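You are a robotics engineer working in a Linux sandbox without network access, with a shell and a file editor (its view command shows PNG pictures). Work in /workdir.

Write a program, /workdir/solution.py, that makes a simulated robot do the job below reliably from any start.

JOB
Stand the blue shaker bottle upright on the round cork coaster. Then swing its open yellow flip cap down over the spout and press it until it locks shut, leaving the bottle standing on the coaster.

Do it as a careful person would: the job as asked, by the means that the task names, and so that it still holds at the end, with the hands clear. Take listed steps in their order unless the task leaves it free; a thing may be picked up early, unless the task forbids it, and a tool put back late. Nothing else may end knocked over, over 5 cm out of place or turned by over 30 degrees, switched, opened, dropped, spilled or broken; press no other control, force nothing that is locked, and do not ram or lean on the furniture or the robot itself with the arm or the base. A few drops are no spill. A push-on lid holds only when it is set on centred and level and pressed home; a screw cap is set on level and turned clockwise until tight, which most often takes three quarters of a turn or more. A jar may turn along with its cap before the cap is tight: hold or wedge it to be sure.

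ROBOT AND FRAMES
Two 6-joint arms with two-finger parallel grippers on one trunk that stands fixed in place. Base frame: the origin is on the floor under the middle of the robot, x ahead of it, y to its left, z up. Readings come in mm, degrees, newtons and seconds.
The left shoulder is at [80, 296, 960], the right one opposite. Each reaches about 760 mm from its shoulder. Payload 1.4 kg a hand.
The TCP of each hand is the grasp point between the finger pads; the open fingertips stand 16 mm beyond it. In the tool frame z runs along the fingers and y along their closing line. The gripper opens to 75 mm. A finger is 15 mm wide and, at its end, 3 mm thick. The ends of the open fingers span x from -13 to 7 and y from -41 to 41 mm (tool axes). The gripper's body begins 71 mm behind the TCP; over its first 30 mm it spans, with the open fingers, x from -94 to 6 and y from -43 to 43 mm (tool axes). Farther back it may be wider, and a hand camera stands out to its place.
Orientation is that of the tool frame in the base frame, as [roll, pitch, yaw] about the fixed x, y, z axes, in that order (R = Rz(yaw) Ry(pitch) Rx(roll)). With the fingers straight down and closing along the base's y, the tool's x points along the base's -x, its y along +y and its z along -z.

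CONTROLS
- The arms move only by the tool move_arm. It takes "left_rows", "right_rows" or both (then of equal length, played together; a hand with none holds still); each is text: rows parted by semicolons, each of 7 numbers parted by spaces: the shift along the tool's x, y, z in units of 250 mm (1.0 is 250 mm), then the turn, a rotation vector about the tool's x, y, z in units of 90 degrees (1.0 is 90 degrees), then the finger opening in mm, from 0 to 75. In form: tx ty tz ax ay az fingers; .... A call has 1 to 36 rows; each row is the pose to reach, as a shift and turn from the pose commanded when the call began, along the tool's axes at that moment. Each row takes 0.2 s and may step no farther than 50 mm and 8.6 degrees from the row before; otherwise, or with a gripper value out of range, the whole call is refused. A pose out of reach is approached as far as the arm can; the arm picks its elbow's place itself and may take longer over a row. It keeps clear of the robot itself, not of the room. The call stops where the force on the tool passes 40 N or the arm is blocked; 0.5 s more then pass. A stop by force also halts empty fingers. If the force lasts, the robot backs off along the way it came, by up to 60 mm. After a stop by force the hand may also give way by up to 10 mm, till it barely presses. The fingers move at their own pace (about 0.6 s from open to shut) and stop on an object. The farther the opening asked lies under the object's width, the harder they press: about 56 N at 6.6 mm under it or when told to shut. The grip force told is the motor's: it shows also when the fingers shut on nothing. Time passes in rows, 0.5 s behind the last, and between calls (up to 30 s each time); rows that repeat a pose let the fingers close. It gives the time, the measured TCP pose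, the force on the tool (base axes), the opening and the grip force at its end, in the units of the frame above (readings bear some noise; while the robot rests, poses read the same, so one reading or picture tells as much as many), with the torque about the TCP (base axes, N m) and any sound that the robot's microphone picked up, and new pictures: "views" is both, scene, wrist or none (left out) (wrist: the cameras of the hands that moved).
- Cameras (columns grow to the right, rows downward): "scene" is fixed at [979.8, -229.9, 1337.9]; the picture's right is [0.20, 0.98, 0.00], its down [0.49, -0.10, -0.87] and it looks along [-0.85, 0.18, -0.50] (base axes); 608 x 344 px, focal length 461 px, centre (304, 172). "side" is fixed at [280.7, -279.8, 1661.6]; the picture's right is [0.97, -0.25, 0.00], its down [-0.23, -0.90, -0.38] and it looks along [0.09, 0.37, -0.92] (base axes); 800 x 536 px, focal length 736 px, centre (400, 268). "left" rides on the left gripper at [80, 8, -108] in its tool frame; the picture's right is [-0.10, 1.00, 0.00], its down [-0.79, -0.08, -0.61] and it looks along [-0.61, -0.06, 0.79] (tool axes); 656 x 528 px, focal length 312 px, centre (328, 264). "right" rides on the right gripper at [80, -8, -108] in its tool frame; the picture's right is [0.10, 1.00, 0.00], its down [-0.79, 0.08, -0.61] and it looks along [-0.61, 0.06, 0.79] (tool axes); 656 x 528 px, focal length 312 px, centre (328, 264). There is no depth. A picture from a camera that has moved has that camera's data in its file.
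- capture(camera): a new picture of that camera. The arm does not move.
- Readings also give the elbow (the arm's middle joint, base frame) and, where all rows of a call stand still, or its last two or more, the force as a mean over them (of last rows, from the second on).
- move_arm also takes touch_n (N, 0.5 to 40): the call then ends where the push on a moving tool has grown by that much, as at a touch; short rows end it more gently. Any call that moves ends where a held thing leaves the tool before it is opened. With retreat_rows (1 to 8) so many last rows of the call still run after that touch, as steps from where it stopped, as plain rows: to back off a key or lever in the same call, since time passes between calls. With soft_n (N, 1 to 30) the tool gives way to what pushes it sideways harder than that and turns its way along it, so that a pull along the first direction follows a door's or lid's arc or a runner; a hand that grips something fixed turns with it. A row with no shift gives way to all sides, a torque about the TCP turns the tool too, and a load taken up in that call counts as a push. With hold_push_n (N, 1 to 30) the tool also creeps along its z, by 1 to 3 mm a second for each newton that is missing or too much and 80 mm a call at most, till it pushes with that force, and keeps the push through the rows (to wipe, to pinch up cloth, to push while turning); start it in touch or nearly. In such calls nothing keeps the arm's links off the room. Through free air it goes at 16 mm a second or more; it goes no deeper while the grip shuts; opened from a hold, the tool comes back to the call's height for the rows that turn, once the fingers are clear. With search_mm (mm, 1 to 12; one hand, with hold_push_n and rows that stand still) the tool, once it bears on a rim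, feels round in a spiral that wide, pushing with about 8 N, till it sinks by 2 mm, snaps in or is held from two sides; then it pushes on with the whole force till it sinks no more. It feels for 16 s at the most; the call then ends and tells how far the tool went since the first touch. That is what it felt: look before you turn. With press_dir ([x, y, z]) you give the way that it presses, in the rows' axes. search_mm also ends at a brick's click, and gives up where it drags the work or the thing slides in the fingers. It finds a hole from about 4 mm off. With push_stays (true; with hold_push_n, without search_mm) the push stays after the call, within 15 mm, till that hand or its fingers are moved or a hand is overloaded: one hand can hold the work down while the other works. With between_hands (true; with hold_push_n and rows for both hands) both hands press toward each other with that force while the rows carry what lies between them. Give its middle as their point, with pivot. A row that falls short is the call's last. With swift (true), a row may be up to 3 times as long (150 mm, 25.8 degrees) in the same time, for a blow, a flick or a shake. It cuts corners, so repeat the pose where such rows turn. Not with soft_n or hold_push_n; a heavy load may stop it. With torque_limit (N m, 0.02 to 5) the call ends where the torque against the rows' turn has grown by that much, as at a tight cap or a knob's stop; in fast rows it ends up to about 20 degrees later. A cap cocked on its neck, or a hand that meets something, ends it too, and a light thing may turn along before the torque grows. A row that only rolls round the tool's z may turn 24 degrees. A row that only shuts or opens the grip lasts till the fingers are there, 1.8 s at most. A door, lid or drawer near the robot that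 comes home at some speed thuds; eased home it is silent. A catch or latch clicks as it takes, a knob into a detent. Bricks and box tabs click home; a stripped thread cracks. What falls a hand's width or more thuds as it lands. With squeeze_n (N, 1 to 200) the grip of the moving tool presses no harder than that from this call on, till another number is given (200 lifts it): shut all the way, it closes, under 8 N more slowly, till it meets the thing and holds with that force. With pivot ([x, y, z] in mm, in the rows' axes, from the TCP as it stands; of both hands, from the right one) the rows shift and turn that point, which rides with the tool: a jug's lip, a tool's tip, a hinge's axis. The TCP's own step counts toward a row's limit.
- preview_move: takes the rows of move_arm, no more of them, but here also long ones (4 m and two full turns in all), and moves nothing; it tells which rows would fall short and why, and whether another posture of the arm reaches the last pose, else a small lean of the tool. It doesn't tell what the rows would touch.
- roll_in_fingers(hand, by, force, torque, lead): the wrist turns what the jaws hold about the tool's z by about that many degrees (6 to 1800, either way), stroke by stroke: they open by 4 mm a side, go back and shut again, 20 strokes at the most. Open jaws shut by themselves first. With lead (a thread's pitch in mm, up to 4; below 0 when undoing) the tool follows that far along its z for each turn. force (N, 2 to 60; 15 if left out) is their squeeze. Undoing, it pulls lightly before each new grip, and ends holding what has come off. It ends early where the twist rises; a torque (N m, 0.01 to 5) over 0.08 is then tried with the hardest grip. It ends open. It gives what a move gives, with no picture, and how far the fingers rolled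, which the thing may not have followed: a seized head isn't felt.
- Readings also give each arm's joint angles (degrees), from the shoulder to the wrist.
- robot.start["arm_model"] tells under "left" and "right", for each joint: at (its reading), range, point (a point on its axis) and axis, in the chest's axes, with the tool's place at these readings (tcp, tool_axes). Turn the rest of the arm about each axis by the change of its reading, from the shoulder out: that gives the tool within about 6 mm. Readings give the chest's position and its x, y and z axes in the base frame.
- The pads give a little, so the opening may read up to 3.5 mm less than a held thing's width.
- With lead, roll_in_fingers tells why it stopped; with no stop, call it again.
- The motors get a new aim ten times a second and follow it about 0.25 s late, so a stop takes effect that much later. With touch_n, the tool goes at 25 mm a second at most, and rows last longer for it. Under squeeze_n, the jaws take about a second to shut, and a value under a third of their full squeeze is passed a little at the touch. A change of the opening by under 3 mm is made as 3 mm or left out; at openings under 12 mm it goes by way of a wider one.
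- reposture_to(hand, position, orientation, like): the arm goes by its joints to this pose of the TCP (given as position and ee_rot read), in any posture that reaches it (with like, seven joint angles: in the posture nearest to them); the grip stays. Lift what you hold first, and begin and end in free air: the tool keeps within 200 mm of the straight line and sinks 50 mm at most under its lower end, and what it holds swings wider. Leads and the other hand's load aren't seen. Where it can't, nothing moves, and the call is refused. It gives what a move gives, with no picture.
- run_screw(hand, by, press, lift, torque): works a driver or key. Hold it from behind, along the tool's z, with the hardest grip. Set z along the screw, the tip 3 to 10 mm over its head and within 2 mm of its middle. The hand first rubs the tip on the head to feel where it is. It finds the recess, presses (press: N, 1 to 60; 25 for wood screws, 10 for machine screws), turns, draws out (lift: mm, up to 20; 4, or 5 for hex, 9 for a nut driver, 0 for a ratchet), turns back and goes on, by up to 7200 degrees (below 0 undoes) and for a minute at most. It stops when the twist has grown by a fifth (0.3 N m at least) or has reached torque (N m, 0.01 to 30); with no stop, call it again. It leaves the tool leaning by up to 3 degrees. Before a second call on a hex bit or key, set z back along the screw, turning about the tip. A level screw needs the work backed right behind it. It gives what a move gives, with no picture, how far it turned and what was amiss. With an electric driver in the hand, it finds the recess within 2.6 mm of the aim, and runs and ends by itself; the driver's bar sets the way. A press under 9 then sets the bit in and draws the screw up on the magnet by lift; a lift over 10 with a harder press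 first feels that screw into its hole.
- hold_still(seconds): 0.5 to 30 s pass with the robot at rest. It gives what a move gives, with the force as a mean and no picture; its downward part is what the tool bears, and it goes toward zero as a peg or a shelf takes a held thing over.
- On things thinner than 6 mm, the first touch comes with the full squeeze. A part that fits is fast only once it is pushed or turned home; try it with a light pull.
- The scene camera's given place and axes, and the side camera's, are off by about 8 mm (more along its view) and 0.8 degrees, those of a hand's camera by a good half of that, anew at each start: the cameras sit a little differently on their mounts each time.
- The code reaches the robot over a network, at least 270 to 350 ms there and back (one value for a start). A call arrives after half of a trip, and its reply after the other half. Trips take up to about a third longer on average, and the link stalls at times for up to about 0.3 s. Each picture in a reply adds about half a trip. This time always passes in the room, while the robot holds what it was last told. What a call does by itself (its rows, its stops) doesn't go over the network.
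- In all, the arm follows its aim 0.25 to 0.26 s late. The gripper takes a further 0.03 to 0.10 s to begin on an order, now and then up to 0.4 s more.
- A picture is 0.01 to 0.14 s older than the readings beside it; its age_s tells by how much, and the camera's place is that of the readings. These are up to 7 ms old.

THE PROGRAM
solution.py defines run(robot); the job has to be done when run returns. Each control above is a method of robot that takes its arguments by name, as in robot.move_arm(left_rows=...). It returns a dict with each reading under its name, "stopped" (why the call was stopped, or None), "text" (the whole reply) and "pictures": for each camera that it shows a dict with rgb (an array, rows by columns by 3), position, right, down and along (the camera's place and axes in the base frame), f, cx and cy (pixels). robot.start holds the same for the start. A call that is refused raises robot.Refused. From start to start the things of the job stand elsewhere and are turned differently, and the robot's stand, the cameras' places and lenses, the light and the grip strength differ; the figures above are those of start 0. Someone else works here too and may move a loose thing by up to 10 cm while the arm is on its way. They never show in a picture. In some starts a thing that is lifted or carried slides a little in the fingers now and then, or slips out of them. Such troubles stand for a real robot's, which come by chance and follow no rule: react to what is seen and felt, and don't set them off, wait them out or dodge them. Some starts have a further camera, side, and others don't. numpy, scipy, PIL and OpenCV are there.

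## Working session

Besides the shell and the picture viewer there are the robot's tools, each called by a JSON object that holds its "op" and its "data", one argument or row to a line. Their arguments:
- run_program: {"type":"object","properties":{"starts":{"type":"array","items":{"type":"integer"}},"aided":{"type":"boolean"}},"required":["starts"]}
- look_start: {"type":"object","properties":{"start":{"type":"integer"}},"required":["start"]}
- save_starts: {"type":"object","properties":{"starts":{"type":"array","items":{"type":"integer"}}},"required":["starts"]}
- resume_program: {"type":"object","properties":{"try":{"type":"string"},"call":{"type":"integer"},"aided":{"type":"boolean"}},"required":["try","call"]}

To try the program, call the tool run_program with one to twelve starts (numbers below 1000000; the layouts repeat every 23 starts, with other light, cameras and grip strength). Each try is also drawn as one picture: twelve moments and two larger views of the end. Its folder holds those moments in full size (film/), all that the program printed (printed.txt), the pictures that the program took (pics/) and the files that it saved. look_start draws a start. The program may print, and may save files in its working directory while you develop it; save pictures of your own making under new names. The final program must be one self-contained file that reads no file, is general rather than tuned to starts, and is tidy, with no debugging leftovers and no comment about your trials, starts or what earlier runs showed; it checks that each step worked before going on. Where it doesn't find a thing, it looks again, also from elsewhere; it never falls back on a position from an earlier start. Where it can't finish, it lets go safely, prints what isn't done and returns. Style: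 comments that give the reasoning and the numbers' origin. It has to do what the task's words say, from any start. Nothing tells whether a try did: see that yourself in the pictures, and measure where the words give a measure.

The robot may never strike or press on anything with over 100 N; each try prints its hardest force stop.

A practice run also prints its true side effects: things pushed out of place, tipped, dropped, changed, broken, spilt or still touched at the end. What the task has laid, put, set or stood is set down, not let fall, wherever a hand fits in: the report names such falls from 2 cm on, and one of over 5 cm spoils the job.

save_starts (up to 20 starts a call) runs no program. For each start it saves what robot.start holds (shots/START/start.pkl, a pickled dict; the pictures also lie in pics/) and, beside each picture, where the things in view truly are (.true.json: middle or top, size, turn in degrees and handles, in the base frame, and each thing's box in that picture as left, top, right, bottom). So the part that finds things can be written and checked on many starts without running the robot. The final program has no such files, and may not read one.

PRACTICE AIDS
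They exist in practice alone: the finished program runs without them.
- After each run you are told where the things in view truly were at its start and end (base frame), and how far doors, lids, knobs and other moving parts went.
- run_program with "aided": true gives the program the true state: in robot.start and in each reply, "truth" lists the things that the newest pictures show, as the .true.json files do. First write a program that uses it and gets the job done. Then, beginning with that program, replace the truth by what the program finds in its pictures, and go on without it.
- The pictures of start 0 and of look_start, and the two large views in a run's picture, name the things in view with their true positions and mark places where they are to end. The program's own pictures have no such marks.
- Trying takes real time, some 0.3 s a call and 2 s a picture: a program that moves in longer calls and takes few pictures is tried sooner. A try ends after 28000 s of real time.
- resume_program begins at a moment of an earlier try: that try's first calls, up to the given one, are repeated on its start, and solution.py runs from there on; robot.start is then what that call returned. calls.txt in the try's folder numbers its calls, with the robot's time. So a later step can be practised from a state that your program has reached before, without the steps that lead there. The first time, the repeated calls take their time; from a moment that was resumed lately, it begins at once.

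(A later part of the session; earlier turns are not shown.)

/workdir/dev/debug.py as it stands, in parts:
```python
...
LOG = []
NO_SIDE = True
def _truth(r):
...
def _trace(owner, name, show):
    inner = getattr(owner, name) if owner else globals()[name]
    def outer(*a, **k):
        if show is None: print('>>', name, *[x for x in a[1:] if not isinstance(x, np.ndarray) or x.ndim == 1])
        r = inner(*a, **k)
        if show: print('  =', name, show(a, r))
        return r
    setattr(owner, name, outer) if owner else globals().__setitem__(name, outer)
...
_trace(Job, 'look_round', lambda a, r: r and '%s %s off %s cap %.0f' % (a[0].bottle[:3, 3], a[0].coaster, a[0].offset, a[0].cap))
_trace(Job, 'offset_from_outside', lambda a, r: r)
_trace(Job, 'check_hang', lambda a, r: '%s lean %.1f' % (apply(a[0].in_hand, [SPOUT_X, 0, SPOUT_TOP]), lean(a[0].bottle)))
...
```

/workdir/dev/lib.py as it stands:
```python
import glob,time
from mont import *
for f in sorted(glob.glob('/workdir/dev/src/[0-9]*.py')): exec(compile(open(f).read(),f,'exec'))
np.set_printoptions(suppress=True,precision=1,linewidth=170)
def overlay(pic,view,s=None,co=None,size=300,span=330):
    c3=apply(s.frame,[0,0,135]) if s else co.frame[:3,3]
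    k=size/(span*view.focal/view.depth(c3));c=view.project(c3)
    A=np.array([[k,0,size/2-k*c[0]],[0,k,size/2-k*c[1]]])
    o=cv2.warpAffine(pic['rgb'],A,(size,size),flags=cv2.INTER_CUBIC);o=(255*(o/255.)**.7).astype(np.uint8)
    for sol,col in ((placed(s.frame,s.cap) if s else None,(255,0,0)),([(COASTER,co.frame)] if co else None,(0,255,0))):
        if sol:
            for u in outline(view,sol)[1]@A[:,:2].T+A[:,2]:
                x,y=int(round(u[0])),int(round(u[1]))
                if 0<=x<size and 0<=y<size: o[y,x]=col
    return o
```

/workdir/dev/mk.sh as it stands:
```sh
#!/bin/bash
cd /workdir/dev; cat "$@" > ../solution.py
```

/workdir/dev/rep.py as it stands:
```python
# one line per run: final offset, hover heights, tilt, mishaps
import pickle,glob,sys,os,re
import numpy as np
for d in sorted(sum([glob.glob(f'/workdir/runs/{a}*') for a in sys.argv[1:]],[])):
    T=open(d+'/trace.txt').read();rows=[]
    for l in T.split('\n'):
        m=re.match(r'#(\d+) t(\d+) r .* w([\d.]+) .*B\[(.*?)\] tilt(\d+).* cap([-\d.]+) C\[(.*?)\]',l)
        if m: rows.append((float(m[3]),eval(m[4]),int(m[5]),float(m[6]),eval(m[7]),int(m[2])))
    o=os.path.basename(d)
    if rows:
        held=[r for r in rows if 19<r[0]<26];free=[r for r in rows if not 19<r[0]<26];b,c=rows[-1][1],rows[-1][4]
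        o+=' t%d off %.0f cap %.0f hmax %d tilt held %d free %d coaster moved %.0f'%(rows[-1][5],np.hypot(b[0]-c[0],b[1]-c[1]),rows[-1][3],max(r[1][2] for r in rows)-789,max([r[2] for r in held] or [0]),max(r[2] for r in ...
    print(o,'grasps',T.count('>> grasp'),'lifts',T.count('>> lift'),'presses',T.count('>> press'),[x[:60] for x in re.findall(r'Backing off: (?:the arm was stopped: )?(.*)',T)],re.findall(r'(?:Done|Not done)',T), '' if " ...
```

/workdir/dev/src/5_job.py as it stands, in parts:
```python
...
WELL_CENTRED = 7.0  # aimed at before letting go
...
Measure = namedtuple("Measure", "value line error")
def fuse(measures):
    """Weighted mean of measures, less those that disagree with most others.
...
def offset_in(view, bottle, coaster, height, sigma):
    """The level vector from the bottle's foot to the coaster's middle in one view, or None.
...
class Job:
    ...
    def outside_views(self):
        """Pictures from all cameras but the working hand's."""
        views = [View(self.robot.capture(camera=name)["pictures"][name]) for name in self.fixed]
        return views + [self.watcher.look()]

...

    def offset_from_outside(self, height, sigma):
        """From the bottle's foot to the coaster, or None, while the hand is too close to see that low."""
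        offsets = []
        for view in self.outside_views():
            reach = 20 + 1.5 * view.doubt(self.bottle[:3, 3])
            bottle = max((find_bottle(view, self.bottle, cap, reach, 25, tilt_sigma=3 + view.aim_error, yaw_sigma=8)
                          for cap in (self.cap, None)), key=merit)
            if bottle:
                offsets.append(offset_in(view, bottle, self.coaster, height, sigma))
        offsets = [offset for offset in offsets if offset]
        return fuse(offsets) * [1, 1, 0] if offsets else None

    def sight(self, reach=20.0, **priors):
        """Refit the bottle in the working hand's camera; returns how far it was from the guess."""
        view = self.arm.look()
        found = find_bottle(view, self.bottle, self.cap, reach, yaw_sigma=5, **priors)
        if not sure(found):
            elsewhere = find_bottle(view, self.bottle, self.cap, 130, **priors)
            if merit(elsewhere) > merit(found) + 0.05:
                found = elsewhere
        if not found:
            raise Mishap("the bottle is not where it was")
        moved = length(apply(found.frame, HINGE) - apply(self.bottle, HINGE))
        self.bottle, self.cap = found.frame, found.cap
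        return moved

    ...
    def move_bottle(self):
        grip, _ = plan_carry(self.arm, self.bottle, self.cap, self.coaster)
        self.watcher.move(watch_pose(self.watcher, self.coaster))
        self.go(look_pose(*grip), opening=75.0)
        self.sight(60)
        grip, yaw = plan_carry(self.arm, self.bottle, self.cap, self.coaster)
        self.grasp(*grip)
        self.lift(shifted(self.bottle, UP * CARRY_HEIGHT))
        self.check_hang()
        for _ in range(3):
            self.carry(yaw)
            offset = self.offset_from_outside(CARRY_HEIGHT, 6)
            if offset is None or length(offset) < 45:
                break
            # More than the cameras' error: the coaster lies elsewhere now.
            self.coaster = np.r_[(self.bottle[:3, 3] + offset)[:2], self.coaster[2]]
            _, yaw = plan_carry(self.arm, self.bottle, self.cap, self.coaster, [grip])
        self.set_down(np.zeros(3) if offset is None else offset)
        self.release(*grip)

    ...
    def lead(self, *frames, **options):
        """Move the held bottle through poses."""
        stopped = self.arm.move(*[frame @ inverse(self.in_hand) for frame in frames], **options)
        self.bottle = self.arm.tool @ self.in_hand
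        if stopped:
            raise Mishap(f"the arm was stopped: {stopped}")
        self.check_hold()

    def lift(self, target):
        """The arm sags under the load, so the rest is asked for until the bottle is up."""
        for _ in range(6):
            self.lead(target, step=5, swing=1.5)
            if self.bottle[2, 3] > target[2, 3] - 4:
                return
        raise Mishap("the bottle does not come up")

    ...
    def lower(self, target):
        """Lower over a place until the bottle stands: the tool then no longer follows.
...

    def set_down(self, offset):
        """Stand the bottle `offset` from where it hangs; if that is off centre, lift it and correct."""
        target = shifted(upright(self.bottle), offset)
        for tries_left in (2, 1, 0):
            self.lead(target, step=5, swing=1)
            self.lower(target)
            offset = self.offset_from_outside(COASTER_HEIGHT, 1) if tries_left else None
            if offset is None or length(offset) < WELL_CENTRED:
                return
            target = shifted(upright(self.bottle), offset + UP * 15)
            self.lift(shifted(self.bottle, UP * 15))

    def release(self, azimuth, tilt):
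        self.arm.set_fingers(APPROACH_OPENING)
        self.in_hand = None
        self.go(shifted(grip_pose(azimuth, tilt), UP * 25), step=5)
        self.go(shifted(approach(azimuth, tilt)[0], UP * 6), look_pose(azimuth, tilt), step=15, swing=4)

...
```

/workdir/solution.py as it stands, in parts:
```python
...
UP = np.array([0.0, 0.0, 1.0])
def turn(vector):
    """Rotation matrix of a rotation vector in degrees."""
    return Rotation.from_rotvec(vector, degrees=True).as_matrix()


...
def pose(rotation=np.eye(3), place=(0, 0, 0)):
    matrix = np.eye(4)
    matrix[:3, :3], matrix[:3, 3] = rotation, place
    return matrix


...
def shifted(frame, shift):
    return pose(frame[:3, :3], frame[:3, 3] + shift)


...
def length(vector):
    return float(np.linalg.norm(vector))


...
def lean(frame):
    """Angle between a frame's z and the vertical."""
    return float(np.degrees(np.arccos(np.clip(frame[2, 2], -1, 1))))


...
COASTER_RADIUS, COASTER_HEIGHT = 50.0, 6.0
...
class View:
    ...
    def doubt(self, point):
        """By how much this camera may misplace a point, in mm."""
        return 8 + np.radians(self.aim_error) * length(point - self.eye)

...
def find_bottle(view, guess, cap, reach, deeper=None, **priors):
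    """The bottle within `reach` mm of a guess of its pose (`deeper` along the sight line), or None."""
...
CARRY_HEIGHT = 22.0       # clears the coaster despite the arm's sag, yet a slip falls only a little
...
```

```bash
cd /workdir/dev && cp -r src src_v3 && python - <<'EOF'
p='src/5_job.py'
s=open(p).read()
old=s[s.index("    def offset_from_outside(self"):s.index("    def sight(self")]
new='''    def check_from_outside(self, height, sigma):
        """See the bottle with the other cameras, while the hand is too close to see that low.

        Returns the way from its foot to the coaster (None if unseen), and the pose that
        the arm has to give it there so that it is truly upright: under load the hand
        may lean by 8 degrees more than it reads, and the bottle tips over at about 15.
        """
        offsets, axes = [], [Measure(self.bottle[:3, 2], UP, np.radians(3.5))]
        for view in self.outside_views():
            reach = 20 + 1.5 * view.doubt(self.bottle[:3, 3])
            bottle = max((find_bottle(view, self.bottle, cap, reach, 25, tilt_sigma=3 + view.aim_error, yaw_sigma=8)
                          for cap in (self.cap, None)), key=merit)
            if bottle:
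                offsets.append(offset_in(view, bottle, self.coaster, height, sigma))
                error = (0.6 + 0.15 * view.aim_error) / bottle.edges ** 3  # a broken outline tells far less
                axes.append(Measure(bottle.frame[:3, 2], UP, np.radians(error)))
        stand = pose(turn(np.degrees(np.cross(fuse(axes), UP))) @ self.bottle[:3, :3], self.bottle[:3, 3])
        offsets = [offset for offset in offsets if offset]
        if not offsets:
            return None, stand
        offset = fuse(offsets) * [1, 1, 0]
        return offset, shifted(stand, offset)

'''
s=s.replace(old,new)
s=s.replace("offset = self.offset_from_outside(CARRY_HEIGHT, 6)","offset, stand = self.check_from_outside(CARRY_HEIGHT, 6)")
s=s.replace("self.coaster = np.r_[(self.bottle[:3, 3] + offset)[:2], self.coaster[2]]","self.coaster = np.r_[stand[:2, 3], self.coaster[2]]")
s=s.replace("self.set_down(np.zeros(3) if offset is None else offset)","self.set_down(stand)")
old=s[s.index("    def set_down(self"):s.index("    def release(self")]
new='''    def set_down(self, target):
        """Lower the bottle from a pose over the coaster; if it lands off centre, lift it and correct."""
        for tries_left in (2, 1, 0):
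            self.lead(target, step=5, swing=1)
            self.lower(target)
            if not tries_left:
                return
            offset, stand = self.check_from_outside(COASTER_HEIGHT, 1)
            if offset is None or length(offset) < WELL_CENTRED:
                return
            target = shifted(stand, UP * 15)
            self.lift(shifted(self.bottle, UP * 15))

'''
s=s.replace(old,new)
s=s.replace("offset = self.offset_from_outside(COASTER_HEIGHT, 1)\n        if offset is not None and length(offset) > ON","offset, _ = self.check_from_outside(COASTER_HEIGHT, 1)\n        if offset is not None and length(offset) > ON")
open(p,'w').write(s)
d=open('debug.py').read()
d=d.replace("_trace(Job, 'offset_from_outside', lambda a, r: r)","_trace(Job, 'check_from_outside', lambda a, r: '%s stand lean %.1f %s' % (r[0], lean(r[1]), r[1][:2, 2] * 57.3))")
d=d.replace("NO_SIDE = True","NO_SIDE = False")
open('debug.py','w').write(d)
EOF
grep -n "from_outside" src/*.py debug.py; ./mk.sh src/[1-5]*.py debug.py; python -c "import ast;ast.parse(open('/workdir/solution.py').read())"
```

```text
src/5_job.py:118:    def check_from_outside(self, height, sigma):
src/5_job.py:198:            offset, stand = self.check_from_outside(CARRY_HEIGHT, 6)
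src/5_job.py:302:            offset, stand = self.check_from_outside(COASTER_HEIGHT, 1)
src/5_job.py:322:        offset, _ = self.check_from_outside(COASTER_HEIGHT, 1)
debug.py:60:_trace(Job, 'check_from_outside', lambda a, r: '%s stand lean %.1f %s' % (r[0], lean(r[1]), r[1][:2, 2] * 57.3))
```

{"op": "run_program", "data": {
  "starts": [61],
  "aided": true
}}

```text
start 61: the program ran to its end; ended at 321 s after 174 calls; force stops 0; side effects: none; picture: runs/017_start61/film.png
truly, at the start (base frame, mm): shaker bottle middle [608.0, -153.0, 789.0], turned 91.0 degrees; coaster middle [407.0, 88.0, 708.0], turned -103.0 degrees; flip cap middle [561.0, -154.0, 930.0], turned to 120.0 degrees (shut 0.0, open 140.0); carry loop middle [563.0, -154.0, 907.0], turned to 80.0 degrees (shut 0.0, open 95.0); shaker lid middle [608.0, -153.0, 881.0], turned 91.0 degrees; pothos in a red pot middle [547.0, 389.0, 884.0], turned -45.0 degrees; first walnut drawer middle [175.0, 223.0, 622.0], slid to 0.0 (shut 0.0, open 270.0); plant saucer middle [555.0, 400.0, 714.0], turned -45.0 degrees; second walnut drawer middle [610.0, -213.0, 622.0], slid to 0.0 (shut 0.0, open 270.0); dark cloth middle [394.0, 602.0, 721.0], its own corners [[365.0, 601.0, 706.0], [369.0, 525.0, 721.0], [510.0, 566.0, 706.0], [407.0, 672.0, 706.0]], 37% lying open
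truly, at the end (base frame, mm): shaker bottle middle [407.0, 90.0, 795.0], turned 89.0 degrees; coaster middle [409.0, 91.0, 708.0], turned -103.0 degrees; flip cap middle [418.0, 90.0, 913.0], turned to -0.0 degrees (shut 0.0, open 140.0); carry loop middle [361.0, 91.0, 912.0], turned to 81.6 degrees (shut 0.0, open 95.0); shaker lid middle [407.0, 90.0, 887.0], turned 89.0 degrees; pothos in a red pot middle [547.0, 389.0, 884.0], turned -45.0 degrees; dark cloth middle [394.0, 602.0, 721.0], its own corners [[365.0, 601.0, 706.0], [369.0, 525.0, 721.0], [510.0, 566.0, 706.0], [407.0, 672.0, 706.0]], 37% lying open; plant saucer middle [555.0, 400.0, 714.0], turned -45.0 degrees
truly, parts that move: flip cap turns from 0 (shut) to 140 (open) degrees: 120 at the start, -0 to 122.2 on the way, -0 at the end; carry loop turns from 0 (shut) to 95 (open) degrees: 80 at the start, 80 to 81.6 on the way, 81.6 at the end; first walnut drawer slides from 0 (shut) to 270 (open) mm: 0 at the start, 0 to 0 on the way, 0 at the end; second walnut drawer slides from 0 (shut) to 270 (open) mm: 0 at the start, 0 to 0 on the way, 0 at the end
Done: the bottle stands on the coaster and its cap is locked.
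```

```bash
cd /workdir/dev && python rep.py 017 && grep -v "find_\|offset_in\|calibrate" ../runs/017_start61/trace.txt | cut -c1-210 | sed -n 20,150p
```

```text
017_start61 t319 off 2 cap -0 hmax 44 tilt held 8 free 1 coaster moved 4 grasps 2 lifts 5 presses 1 [] ['Done'] 
#21 t44 r p[ 621.  -148.5  933.2] F[-10.2  -3.5  -4.6] w22.3    B[595, -156, 798] tilt2 yaw93 L[598, -155, 890] cap120.2 C[407, 88, 708]
#22 t46 r p[ 627.7 -148.1  947.7] F[-3.9 -0.7 -4.1] w22.3    B[605, -155, 811] tilt0 yaw93 L[605, -154, 902] cap120.2 C[407, 88, 708]
  = check_hang [ 3.3 -0.1  1.1] lean 6.6
>> carry 0
#24 t50 r p[ 590.3 -101.3  942.8] F[ 7.   1.8 -0.3] w22.3    B[568, -116, 806] tilt2 yaw93 L[569, -112, 898] cap120.3 C[407, 88, 708]
#25 t53 r p[549.3 -53.6 947.1] F[ 0.5 -0.2 -2.3] w22.3    B[528, -72, 812] tilt3 yaw92 L[529, -67, 904] cap120.3 C[407, 88, 708]
#26 t55 r p[508.9  -4.9 946.8] F[ 2.9  1.8 -1.1] w22.3    B[489, -30, 813] tilt5 yaw92 L[491, -22, 905] cap120.3 C[407, 88, 708]
#27 t58 r p[469.6  40.5 960. ] F[-3.5 -4.7 -2.5] w22.3    B[453, 13, 829] tilt5 yaw91 L[454, 21, 920] cap120.4 C[407, 88, 708]
#28 t61 r p[428.6  89.  945.4] F[-3.3 -5.7 -2.8] w22.3    B[412, 54, 817] tilt8 yaw91 L[415, 66, 908] cap120.4 C[407, 88, 708]
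  = check_hang [ 3.3 -0.1  0.9] lean 0.4
  = check_from_outside [-3.1 29.6  0. ] stand lean 2.9 [-0.7 -2.8]
>> set_down
#33 t69 r p[426.5 108.4 946.8] F[ 1.1 -0.2  0.3] w22.3    B[412, 78, 816] tilt5 yaw91 L[414, 86, 907] cap120.5 C[407, 88, 708]
#34 t70 r p[424.7 108.  937. ] F[5.3 9.3 1.2] w22.3    B[409, 77, 806] tilt6 yaw91 L[412, 86, 897] cap120.5 C[407, 88, 708]
#35 t72 r p[425.  108.6 928.5] F[5.1 6.7 0.8] w22.3    B[409, 78, 797] tilt5 yaw91 L[412, 86, 889] cap120.6 C[407, 88, 708]
#36 t73 r p[424.9 108.6 928.4] F[4.4 5.6 2.4] w22.3    B[410, 80, 797] tilt4 yaw91 L[412, 87, 888] cap120.6 C[407, 88, 708]
#37 t75 r p[424.8 108.5 928.1] F[2.4 2.4 2.3] w22.3    B[410, 80, 797] tilt4 yaw91 L[412, 87, 888] cap120.6 C[407, 88, 708]
  = check_from_outside [-0.6  8.8 -0. ] stand lean 3.9 [-1.2 -3.8]
>> lift
#41 t81 r p[424.  107.6 937.4] F[-3.  -4.5 -3.2] w22.3    B[409, 79, 806] tilt5 yaw91 L[411, 86, 898] cap120.7 C[408, 88, 708]
#42 t83 r p[425.1 109.1 946.2] F[-4.4 -5.9 -3.1] w22.3    B[411, 82, 815] tilt4 yaw90 L[413, 88, 906] cap120.7 C[408, 88, 708]
#43 t84 r p[424.2 117.4 944.4] F[ 0.6 -0.5 -2.6] w22.3    B[411, 90, 812] tilt4 yaw91 L[412, 95, 904] cap120.7 C[408, 88, 708]
#44 t86 r p[422.9 115.  934.1] F[3.3 3.2 0.5] w22.3    B[408, 86, 802] tilt4 yaw91 L[410, 93, 894] cap120.8 C[408, 88, 708]
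#45 t88 r p[424.2 115.7 930.3] F[1.6 3.2 0.5] w22.3    B[409, 89, 798] tilt4 yaw90 L[411, 95, 890] cap120.8 C[408, 88, 708]
#46 t89 r p[424.  116.2 928.6] F[4.3 5.2 2.2] w22.3    B[410, 90, 796] tilt3 yaw90 L[411, 95, 888] cap120.8 C[408, 88, 708]
#47 t91 r p[423.8 116.1 928.3] F[5.3 7.6 3.7] w22.3    B[410, 90, 796] tilt3 yaw90 L[411, 95, 888] cap120.8 C[408, 89, 708]
#48 t92 r p[424.8 116.9 928. ] F[1.1 2.1 2.6] w22.3    B[411, 91, 796] tilt3 yaw91 L[412, 96, 888] cap120.9 C[408, 89, 708]
  = check_from_outside [-5.5 -7.   0. ] stand lean 1.1 [ 0.2 -1.1]
>> lift
#52 t99 r p[422.9 114.7 932.1] F[-4.  -5.1 -3.6] w22.3    B[408, 87, 801] tilt4 yaw91 L[410, 93, 892] cap121 C[408, 89, 708]
#53 t100 r p[424.8 116.2 940.4] F[-4.  -4.  -2.4] w22.3    B[410, 90, 808] tilt4 yaw90 L[412, 96, 900] cap121 C[408, 89, 708]
#54 t102 r p[427.5 122.5 947.2] F[-3.4 -7.3 -3.4] w22.3    B[410, 91, 817] tilt6 yaw91 L[414, 100, 909] cap121 C[408, 89, 708]
#55 t104 r p[426.1 121.7 943.6] F[-0.3 -1.7 -0.5] w22.1    B[409, 88, 814] tilt7 yaw90 L[413, 98, 905] cap121 C[408, 89, 708]
#56 t106 r p[425.6 121.2 937. ] F[1.3 1.  0.3] w22.1    B[408, 87, 808] tilt7 yaw90 L[412, 98, 899] cap121.1 C[408, 89, 708]
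#57 t107 r p[426.  121.2 927.6] F[ 1.5  3.8 -0.2] w22.1    B[408, 87, 798] tilt7 yaw90 L[412, 98, 889] cap121.1 C[408, 89, 708]
#58 t109 r p[425.7 121.  927.1] F[2.9 5.1 1.5] w22.1    B[408, 88, 798] tilt7 yaw91 L[412, 98, 889] cap121.1 C[408, 89, 708]
#59 t110 r p[426.3 120.8 926.6] F[0.9 1.5 2.7] w22.1    B[408, 88, 797] tilt7 yaw91 L[412, 98, 889] cap121.1 C[408, 89, 708]
>> release 10 40
#60 t112 r p[428.2 122.9 927.1] F[1.3 3.1 2. ] w40.1    B[402, 80, 795] tilt0 yaw85 L[402, 80, 887] cap121.1 C[409, 90, 708]
#61 t115 r p[419.6 118.1 939.8] F[ 0.3  0.  -1.3] w40.1    B[402, 80, 795] tilt0 yaw85 L[402, 80, 887] cap121.2 C[409, 90, 708]
#62 t118 r p[ 269.3   98.3 1029.2] F[1.8 5.6 2.8] w40.1    B[402, 80, 795] tilt0 yaw85 L[402, 80, 887] cap121.2 C[409, 90, 708]
#63 t121 r p[ 265.7  -46.1 1026.4] F[1.6 2.  1.1] w75.1    B[402, 80, 795] tilt0 yaw85 L[402, 80, 887] cap121.2 C[409, 90, 708]
  = look_round [398.2  84.8 723.9] [402.2 110.1 731.9] off [ 6.  10.2  0. ] cap 121
  = plan_carry ((90, 55), 0)
#68 t129 l p[ 254.1  324.6 1025.4] F[-0.9 -0.3 -1.4] w75.1    B[402, 80, 795] tilt0 yaw85 L[402, 80, 887] cap121.2 C[409, 90, 708]
#69 t132 r p[ 384.6  -56.  1021.2] F[-3.9 -0.8 -1.7] w75.1    B[402, 80, 795] tilt0 yaw85 L[402, 80, 887] cap121.2 C[409, 90, 708]
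  = plan_carry ((90, 55), 0)
>> grasp 90 55
#71 t139 r p[421.6  36.  987.5] F[-3.9 -2.4 -1.7] w40.0    B[402, 80, 795] tilt0 yaw85 L[402, 80, 887] cap121.2 C[409, 90, 708]
>> sink_round_spout 90 55
#73 t142 r p[416.8  84.8 972.5] F[ 0.  -1.6  1.7] w40.0    B[402, 80, 795] tilt0 yaw85 L[402, 80, 887] cap121.2 C[409, 90, 708]
#75 t146 r p[412.2  85.2 950.1] F[ 1.1 -0.1  1.2] w40.0    B[402, 80, 795] tilt0 yaw85 L[402, 80, 887] cap121.2 C[409, 90, 708]
  = tip_error [ -2.3  -2.  -14.7]
#77 t149 r p[410.5  85.8 936.7] F[ 0.2 -0.6  1.7] w40.0    B[402, 80, 795] tilt0 yaw85 L[402, 80, 887] cap121.2 C[409, 90, 708]
  = tip_error [-0.8 -2.4 -1.9]
#79 t152 r p[410.7  85.5 936.7] F[-0.8 -1.   1.9] w22.5    B[403, 81, 795] tilt0 yaw85 L[403, 81, 887] cap121.1 C[409, 90, 708]
>> lift
#81 t156 r p[405.7  81.5 937.9] F[-2.  -1.5 -2.3] w22.5    B[392, 72, 797] tilt3 yaw85 L[396, 75, 888] cap121.2 C[408, 90, 708]
#82 t158 r p[410.9  83.8 950.9] F[-1.  -0.6 -4.1] w22.5    B[401, 76, 807] tilt2 yaw85 L[402, 78, 899] cap121.2 C[409, 90, 708]
#83 t159 r p[412.8  86.2 964.1] F[ 0.2  1.1 -1.5] w22.5    B[406, 82, 820] tilt1 yaw85 L[405, 82, 912] cap121.2 C[409, 90, 708]
  = check_hang [ 1.9 -0.1  7.9] lean 5.4
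>> carry 0
#85 t162 r p[422.8 103.5 973.7] F[-4.3 -2.8 -3.2] w22.5    B[410, 90, 833] tilt4 yaw89 L[413, 95, 925] cap121.3 C[409, 90, 708]
  = check_hang [ 1.8 -0.1  7.7] lean 1.4
  = check_from_outside [-2.4 -0.6 -0. ] stand lean 1.9 [-0.7 -1.8]
>> set_down
#90 t170 r p[422.1 102.9 970.6] F[ 2.7  2.7 -0.5] w22.5    B[406, 92, 829] tilt4 yaw89 L[410, 96, 921] cap121.4 C[409, 90, 708]
#91 t172 r p[419.3 100.4 958.4] F[ 4.9  2.7 -0.1] w22.5    B[402, 89, 817] tilt4 yaw89 L[407, 94, 909] cap121.4 C[409, 90, 708]
#92 t174 r p[420.2 100.9 955.4] F[ 4.6  3.4 -1.4] w22.5    B[405, 91, 813] tilt3 yaw89 L[408, 95, 905] cap121.4 C[409, 90, 708]
#93 t176 r p[421.4 100.5 953.8] F[ 1.8  2.1 -0.9] w22.5    B[407, 92, 812] tilt3 yaw89 L[410, 95, 904] cap121.4 C[409, 90, 708]
#94 t177 r p[419.7  99.8 949.4] F[-0.9 -1.1 -1.9] w22.5    B[405, 90, 808] tilt3 yaw89 L[408, 93, 900] cap121.5 C[409, 90, 708]
#95 t179 r p[421.5  99.8 950.1] F[ 0.1  1.4 -0.1] w22.5    B[407, 91, 809] tilt3 yaw89 L[410, 94, 901] cap121.5 C[409, 90, 708]
#96 t180 r p[421.5 100.1 947.6] F[-2.2 -1.8 -0.2] w22.5    B[407, 91, 807] tilt3 yaw89 L[410, 94, 899] cap121.5 C[409, 90, 708]
#97 t182 r p[421.7 100.4 945.3] F[0.2 0.2 0.5] w22.5    B[407, 91, 805] tilt3 yaw89 L[410, 94, 897] cap121.5 C[409, 90, 708]
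#98 t184 r p[420.3  99.7 938.3] F[-1.2 -0.3 -0.7] w22.5    B[405, 88, 798] tilt4 yaw89 L[409, 93, 890] cap121.6 C[409, 90, 708]
#99 t186 r p[422.4 101.  936.7] F[ 0.2 -0.4  1.7] w22.5    B[408, 90, 796] tilt3 yaw89 L[411, 94, 888] cap121.6 C[409, 90, 708]
#100 t187 r p[423.8 102.9 936.1] F[-1.2  0.1  2.4] w22.5    B[411, 95, 796] tilt2 yaw89 L[413, 97, 888] cap121.6 C[409, 90, 708]
#101 t189 r p[421.6 103.3 935.8] F[-4.6 -4.3  0.8] w22.5    B[410, 95, 796] tilt2 yaw89 L[412, 97, 887] cap121.6 C[409, 90, 708]
  = check_from_outside [-2.6 -7.9 -0. ] stand lean 3.1 [-1.6 -2.7]
>> lift
#105 t196 r p[417.7  99.2 936.6] F[-2.8 -1.8 -1.7] w22.5    B[402, 88, 797] tilt4 yaw89 L[406, 92, 888] cap121.7 C[409, 91, 708]
#106 t197 r p[420.   99.2 940.8] F[-2.1 -2.1 -3.5] w22.5    B[405, 87, 800] tilt4 yaw89 L[409, 92, 892] cap121.8 C[409, 90, 708]
#107 t199 r p[422.1 102.4 945.8] F[ 0.8  0.5 -1.2] w22.5    B[410, 91, 804] tilt3 yaw89 L[413, 95, 896] cap121.8 C[409, 90, 708]
#108 t201 r p[423.2 103.2 948.5] F[ 2.4  1.8 -3.2] w22.5    B[411, 92, 806] tilt2 yaw89 L[414, 96, 898] cap121.8 C[409, 90, 708]
#109 t202 r p[419.1  98.8 955.7] F[ 4.2  3.3 -0.4] w22.5    B[406, 92, 813] tilt2 yaw89 L[408, 94, 905] cap121.8 C[409, 90, 708]
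#110 t204 r p[417.6  97.1 951.3] F[ 5.   4.2 -1.2] w22.5    B[404, 89, 809] tilt2 yaw89 L[406, 91, 901] cap121.9 C[409, 90, 708]
#111 t205 r p[417.2  95.7 948.3] F[ 3.9  3.7 -1.1] w22.5    B[404, 88, 806] tilt2 yaw90 L[406, 90, 898] cap121.9 C[409, 90, 708]
#112 t207 r p[416.1  94.8 946.8] F[-1.9 -1.5 -1.5] w22.5    B[403, 86, 806] tilt2 yaw90 L[405, 89, 898] cap121.9 C[409, 90, 708]
#113 t209 r p[417.7  95.5 944.4] F[-5.6 -2.7 -1.9] w22.5    B[404, 88, 804] tilt2 yaw90 L[406, 90, 895] cap121.9 C[409, 90, 708]
#114 t210 r p[419.5  97.2 941.1] F[-2.9 -1.9 -1.6] w22.5    B[407, 89, 800] tilt2 yaw90 L[409, 92, 892] cap122 C[409, 90, 708]
#115 t212 r p[420.3  98.3 939.7] F[1.3 0.6 0.7] w22.5    B[408, 91, 798] tilt1 yaw89 L[410, 93, 890] cap122 C[409, 90, 708]
#116 t214 r p[418.8  97.6 936.8] F[-2.2 -2.8 -0.4] w22.5    B[407, 89, 796] tilt2 yaw89 L[409, 91, 888] cap122 C[409, 90, 708]
#117 t216 r p[419.6  97.  936.4] F[ 0.8 -0.2  2.2] w22.5    B[407, 89, 796] tilt2 yaw89 L[409, 91, 887] cap122 C[409, 91, 708]
#118 t217 r p[419.9  97.6 936.1] F[1.  0.2 3.4] w22.5    B[408, 91, 795] tilt1 yaw89 L[409, 92, 887] cap122.1 C[409, 91, 708]
  = check_from_outside [ 0.3 -5.2  0. ] stand lean 1.8 [-1.2 -1.4]
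>> release 90 55
#122 t224 r p[419.6  97.9 935.7] F[ 0.1 -0.2  2.1] w40.5    B[407, 90, 795] tilt0 yaw89 L[407, 90, 887] cap122.1 C[409, 91, 708]
#123 t226 r p[416.2  93.3 944. ] F[-4.1 -2.3 -1.4] w40.5    B[407, 90, 795] tilt0 yaw89 L[407, 90, 887] cap122.2 C[409, 91, 708]
#124 t229 r p[ 399.9  -40.  1020. ] F[3.  1.6 1.9] w40.5    B[407, 90, 795] tilt0 yaw89 L[407, 90, 887] cap122.2 C[409, 91, 708]
#125 t232 r p[ 268.8  -50.1 1031.4] F[ 0.1 -1.2 -1.8] w75.1    B[407, 90, 795] tilt0 yaw89 L[407, 90, 887] cap122.2 C[409, 91, 708]
  = look_round [400.4  95.5 727.3] [405.2  96.5 716.9] off [ 3.9  1.9 -0. ] cap 121
>> swing_cap
#130 t240 r p[ 301.1    0.4 1025.7] F[2.4 1.8 1.8] w0.0    B[407, 90, 795] tilt0 yaw89 L[407, 90, 887] cap122.2 C[409, 91, 708]
  = check_from_outside [ 0.2 -1.2  0. ] stand lean 6.4 [-1.4 -6.2]
#135 t253 r p[295.1 104.8 993.6] F[-0.5  1.5  1.3] w0.0    B[407, 90, 795] tilt0 yaw89 L[407, 90, 887] cap122.2 C[409, 91, 708]
#137 t258 r p[320.9 101.4 982. ] F[-2.6 -2.7 -0.9] w0.0    B[407, 90, 795] tilt0 yaw89 L[408, 90, 887] cap113.8 C[409, 91, 708]
#138 t260 r p[340.3 100.6 998.4] F[-2.1 -4.  -1.9] w0.0    B[407, 90, 795] tilt0 yaw89 L[408, 90, 887] cap95.9 C[409, 91, 708]
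#139 t262 r p[362.6  99.9 997.9] F[-3.1 -2.8 -1.1] w0.0    B[408, 90, 795] tilt0 yaw89 L[408, 90, 887] cap75.7 C[409, 91, 708]
#140 t265 r p[379.  100.3 988.2] F[-1.7 -1.9 -1.1] w0.0    B[408, 90, 795] tilt0 yaw89 L[408, 90, 887] cap56.6 C[410, 91, 708]
#141 t267 r p[391.8 101.7 975.8] F[-3.7 -4.5 -0.9] w0.0    B[408, 90, 795] tilt0 yaw89 L[408, 90, 887] cap31.3 C[410, 91, 708]
#142 t269 r p[399.1 105.6 967.3] F[-3.  -2.9  0.7] w0.0    B[408, 90, 795] tilt0 yaw89 L[408, 90, 887] cap15.6 C[410, 91, 708]
#143 t271 r p[ 377.5   77.9 1001.8] F[4.3 5.5 0.5] w0.0    B[408, 90, 795] tilt0 yaw89 L[408, 90, 887] cap14.9 C[410, 91, 708]
>> press_cap
  = plan_press (52.0872664269545, 30)
#145 t275 r p[ 392.5   80.7 1016. ] F[-1.  -0.3  1. ] w0.0    B[408, 90, 795] tilt0 yaw89 L[408, 90, 887] cap14.9 C[410, 91, 708]
#147 t279 r p[412.2 104.4 972.4] F[-4.3 -5.9 -1.3] w0.0    B[408, 90, 795] tilt0 yaw89 L[408, 90, 887] cap14.9 C[410, 91, 708]
#149 t282 r p[413.5 109.  972.4] F[ 0.6 -0.5  2. ] w0.0    B[408, 90, 795] tilt0 yaw89 L[408, 90, 887] cap14.9 C[410, 91, 708]
#150 t284 r p[411.7 107.  957.9] F[2.4 3.2 2.1] w0.0    B[408, 90, 795] tilt0 yaw89 L[408, 90, 887] cap8.7 C[410, 91, 708]
#151 t286 r p[413.8 108.8 957. ] F[4.1 4.5 3.4] w0.0    B[409, 91, 795] tilt1 yaw89 L[410, 91, 887] cap7.2 C[410, 91, 708]
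#152 t287 r p[413.2 108.7 956.2] F[ 0.8 -0.2  1.5] w0.0    B[409, 91, 795] tilt1 yaw89 L[410, 92, 887] cap6.9 C[410, 91, 708]
#153 t289 r p[411.7 106.7 955.7] F[-0.8 -2.   1.5] w0.0    B[408, 90, 795] tilt0 yaw89 L[408, 90, 887] cap7.2 C[410, 91, 708]
#154 t291 r p[411.6 105.9 955.3] F[-2.7 -1.8  0.9] w0.0    B[408, 90, 795] tilt0 yaw89 L[408, 90, 887] cap7.2 C[410, 91, 708]
#155 t292 r p[412.3 107.3 954.8] F[-1.9 -3.4  3. ] w0.0    B[408, 90, 795] tilt0 yaw89 L[408, 90, 887] cap6.7 C[410, 91, 708]
#156 t294 r p[412.5 107.7 954.3] F[-0.8 -2.   3.5] w0.0    B[408, 90, 795] tilt0 yaw89 L[409, 91, 887] cap6.5 C[410, 91, 708]
#157 t296 r p[414.5 110.5 953.8] F[1.5 1.4 6.6] w0.0    B[409, 92, 795] tilt1 yaw89 L[411, 93, 887] cap5.7 C[410, 91, 708]
#158 t298 r p[414.2 110.  952.9] F[3.  3.4 7.7] w0.0    B[409, 92, 795] tilt1 yaw89 L[410, 93, 887] cap5.1 C[410, 91, 708]
#159 t299 r p[411.8 106.8 948.7] F[ 1.  -0.3  5. ] w0.0  heard: click  B[408, 91, 795] tilt0 yaw89 L[408, 91, 887] cap-0 C[410, 92, 708]
#160 t301 r p[408.7 104.2 948.8] F[-5.8 -7.2  1.2] w0.0    B[406, 89, 795] tilt1 yaw89 L[405, 88, 887] cap-0 C[409, 91, 708]
  = tip_error [ 3.7  4.1 11.5]
#161 t302 r p[408.2 102.5 949. ] F[-4.8 -4.1  0.8] w0.0    B[406, 89, 795] tilt1 yaw89 L[405, 87, 887] cap-0 C[409, 91, 708]
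  = tip_error [ 4.3  5.9 11.1]
```

```bash
cd /workdir/dev && cat t22.py; grep -n "find_bottle\|check_from\|offset_in" ../runs/017_start61/trace.txt | cut -c1-200 | sed -n 15,75p
```

```text
from lib import *
R=pickle.load(open('l0.pkl','rb'))
for cams in (('scene','side','left'),('scene','left')):
  for a,b,p in ((.8,.3,2),(.8,.2,2),(1,.2,1),(.6,.15,3)):
    G={}
    for r in R:
        G.setdefault(r[0],[r[2],Measure(np.degrees(r[3]),UP,3.5)])
        if r[6][0] and r[1] in cams: G[r[0]].append(Measure(np.degrees(r[6][0][0]),UP,(a+b*(4 if r[1]=='left' else .8))/r[6][0][1]**p))
    er=np.array([[length((g[1].value-np.degrees(g[0]))[:2]),length((fuse(g[1:])-np.degrees(g[0]))[:2])] for g in G.values()])
    print(len(cams),a,b,p,'mean',er.mean(0),'max',er.max(0),er[er[:,0]>6].round(1)[:,1].tolist())
42:   38 find_bottle [ 624.7 -134.4  724.7] yaw 2 lean 6.8 cap 120.3 q 0.87 0.94
46:   42 find_bottle [ 624.  -136.2  746.5] yaw 2 lean 6.6 cap 120.3 q 0.88 0.94
54:   49 find_bottle [407.   88.6 745.1] yaw -0 lean 0.4 cap 121.0 q 0.84 0.93
56:   53 find_bottle [398.8  52.  715.6] yaw -3 lean 3.6 cap 119.8 q 0.65 0.56
57:   54 find_bottle [400.   61.8 718.7] yaw 1 lean 1.0 cap -1.0 q 0.59 0.81
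59:  = offset_in f434 [-7.7 22.8 -0. ] err 4.8
60:   56 find_bottle none
61:   57 find_bottle none
62:   58 find_bottle [416.4  62.1 730.9] yaw 4 lean 5.0 cap 119.0 q 0.75 0.69
63:   59 find_bottle [416.3  63.6 731.9] yaw 6 lean 4.9 cap -1.0 q 0.81 0.88
65:  = offset_in f312 [ 0.4 36.4 -0. ] err 5.1
66:  = check_from_outside [-3.1 29.6  0. ] stand lean 2.9 [-0.7 -2.8]
73:   69 find_bottle [393.7  79.7 674.3] yaw -16 lean 4.8 cap 121.4 q 0.55 0.63
74:   70 find_bottle [407.2 101.  757.8] yaw -2 lean 1.1 cap -1.0 q 0.71 0.84
76:  = offset_in f434 [-0.5  6.9 -0. ] err 5.8
77:   72 find_bottle none
78:   73 find_bottle none
79:   74 find_bottle [416.3  90.4 709.4] yaw 3 lean 1.9 cap 119.7 q 0.72 0.76
80:   75 find_bottle [416.5  92.4 711. ] yaw 5 lean 1.8 cap -1.0 q 0.78 0.89
82:  = offset_in f312 [-1.6 11.1 -0. ] err 3.8
83:  = check_from_outside [-0.6  8.8 -0. ] stand lean 3.9 [-1.2 -3.8]
93:   88 find_bottle [403.1 100.7 679.8] yaw -2 lean 5.4 cap 122.3 q 0.65 0.60
94:   89 find_bottle [410.8 112.5 713.7] yaw -0 lean 7.6 cap -1.0 q 0.60 0.89
96:  = offset_in f434 [-12.9 -18.7  -0. ] err 5.3
97:   91 find_bottle none
98:   92 find_bottle none
99:   93 find_bottle [417.9 104.2 709.3] yaw 3 lean 0.7 cap 119.9 q 0.72 0.76
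100:   94 find_bottle [417.6 105.7 710.6] yaw 4 lean 0.7 cap -1.0 q 0.72 0.89
102:  = offset_in f312 [-2.5 -1.6 -0. ] err 3.8
103:  = check_from_outside [-5.5 -7.   0. ] stand lean 1.1 [ 0.2 -1.1]
118:   112 find_bottle [389.3  73.3 695.4] yaw -3 lean 1.5 cap 119.9 q 0.75 0.82
121:  = offset_in f434 [ 2.8 12.9 -0. ] err 4.4
122:   115 find_bottle [399.9  71.  718.2] yaw -5 lean 0.8 cap 121.4 q 0.92 0.88
124:   117 find_bottle [409.2  96.2 707.6] yaw -3 lean 2.2 cap 120.9 q 0.75 0.74
127:  = offset_in f312 [ 7.4  6.5 -0. ] err 3.9
128:   120 find_bottle [404.  126.3 746. ] yaw -6 lean 6.7 cap 121.2 q 0.83 0.88
131:  = offset_in f312 [ 9.2 10.6 -0. ] err 3.6
136:   126 find_bottle [413.  104.3 740.4] yaw -1 lean 4.4 cap 122.4 q 0.69 0.85
137:   127 find_bottle [412.9 104.3 740.4] yaw -1 lean 4.4 cap 122.5 q 0.69 0.85
141:   130 find_bottle [406.  107.9 734.4] yaw -3 lean 5.2 cap 120.9 q 0.82 0.82
144:   133 find_bottle [402.2 111.  734.2] yaw -4 lean 5.7 cap 121.1 q 0.91 0.91
146:   136 find_bottle [400.6 108.1 734.3] yaw -4 lean 5.3 cap 120.9 q 0.80 0.83
149:   139 find_bottle [399.8 106.4 733.7] yaw -4 lean 5.2 cap 120.5 q 0.78 0.83
152:   142 find_bottle [399.6 105.9 733.6] yaw -3 lean 4.7 cap 120.8 q 0.79 0.85
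157:   147 find_bottle [405.  107.3 760.9] yaw -4 lean 5.4 cap 121.0 q 0.78 0.86
161:   150 find_bottle [404.9 112.5 770.4] yaw -0 lean 1.4 cap 121.1 q 0.81 0.85
163:   154 find_bottle [395.6  88.5 730.4] yaw -3 lean 1.3 cap 120.6 q 0.75 0.64
164:   155 find_bottle [397.4  94.8 742.3] yaw -1 lean 1.3 cap -1.0 q 0.67 0.74
166:  = offset_in f434 [ 2.7  4.8 -0. ] err 4.0
167:   157 find_bottle [426.7  93.6 720.1] yaw -2 lean 3.2 cap 116.9 q 0.68 0.87
168:   158 find_bottle none
170:  = offset_in f736 [-17.2 -10.1  -0. ] err 4.6
171:   160 find_bottle [411.6 100.2 746.2] yaw 1 lean 1.6 cap 120.0 q 0.78 0.74
172:   161 find_bottle [410.  103.5 749.7] yaw 2 lean 1.5 cap -1.0 q 0.79 0.92
174:  = offset_in f312 [-0.6  6.4 -0. ] err 3.4
175:  = check_from_outside [-2.4 -0.6 -0. ] stand lean 1.9 [-0.7 -1.8]
189:   178 find_bottle [393.8  95.4 697.1] yaw -2 lean 1.6 cap 122.5 q 0.81 0.77
190:   179 find_bottle [395.4  98.4 704. ] yaw 1 lean 1.5 cap -1.0 q 0.63 0.82
192:  = offset_in f434 [ 0.3 -8.8 -0. ] err 4.2
193:   181 find_bottle [422.5  97.  680. ] yaw 1 lean 2.1 cap 119.1 q 0.73 0.87
194:   182 find_bottle none
```

```bash
cd /workdir/dev && cat sl.py && python sl.py 017_start61 53,54,58,69,70,74,88,89,93 400
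```

```text
# overlays of the fits in a run: sl.py RUN [indices] [size]
from lib import *
import sys
def mkview(e):
    F=e[2];v=View({'rgb':e[1],'right':F[:3,0],'down':F[:3,1],'along':F[:3,2],'position':F[:3,3],'f':e[3],'cx':e[4][0],'cy':e[4][1]});v.hidden=e[5];return v
def getlog(run): return pickle.load(open(sorted(glob.glob(f'/workdir/runs/{run}*'))[0]+'/log.pkl','rb'))
if __name__=='__main__':
    L=getlog(sys.argv[1]);ims=[]
    idx=[int(i) for i in sys.argv[2].split(',')] if len(sys.argv)>2 and sys.argv[2]!='all' else range(len(L))
    size=int(sys.argv[3]) if len(sys.argv)>3 else 400
    for k in idx:
        e=L[k]
        if not e[0].startswith('find'): continue
        v=mkview(e);s=Sighting(*e[-1]) if e[-1] else None
        fr=s.frame if s else e[6][0]
        isb=e[0]=='find_bottle'
        c3=apply(fr,[0,0,(185 if v.depth(apply(fr,[0,0,185]))<200 else 135) if isb else 20]);span=150 if v.depth(c3)<200 else 330 if isb else 220
        kk=size/(span*v.focal/v.depth(c3));c=v.project(c3)
        if v.frame[2,1]>0 or e[3]<380: kk=-kk
        A=np.array([[kk,0,size/2-kk*c[0]],[0,kk,size/2-kk*c[1]]])
        o=cv2.warpAffine(e[1],A,(size,size),flags=cv2.INTER_CUBIC);o=(255*(o/255.)**.7).astype(np.uint8)
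        if s:
            for u in outline(v,placed(s.frame,s.cap) if isb else [(COASTER,s.frame)])[1]@A[:,:2].T+A[:,2]:
                x,y=int(round(u[0])),int(round(u[1]))
                if 0<=x<size and 0<=y<size: o[y,x]=(255,0,0) if isb else (0,255,0)
        ims.append(label(o,f'{k} '+('%.2f %.2f c%.0f'%(s.edges,s.colours,-1 if s.cap is None else s.cap) if s else 'none')))
    save('/workdir/dev/m.png',mont(ims,min(len(ims),max(1,1650//size))))
```

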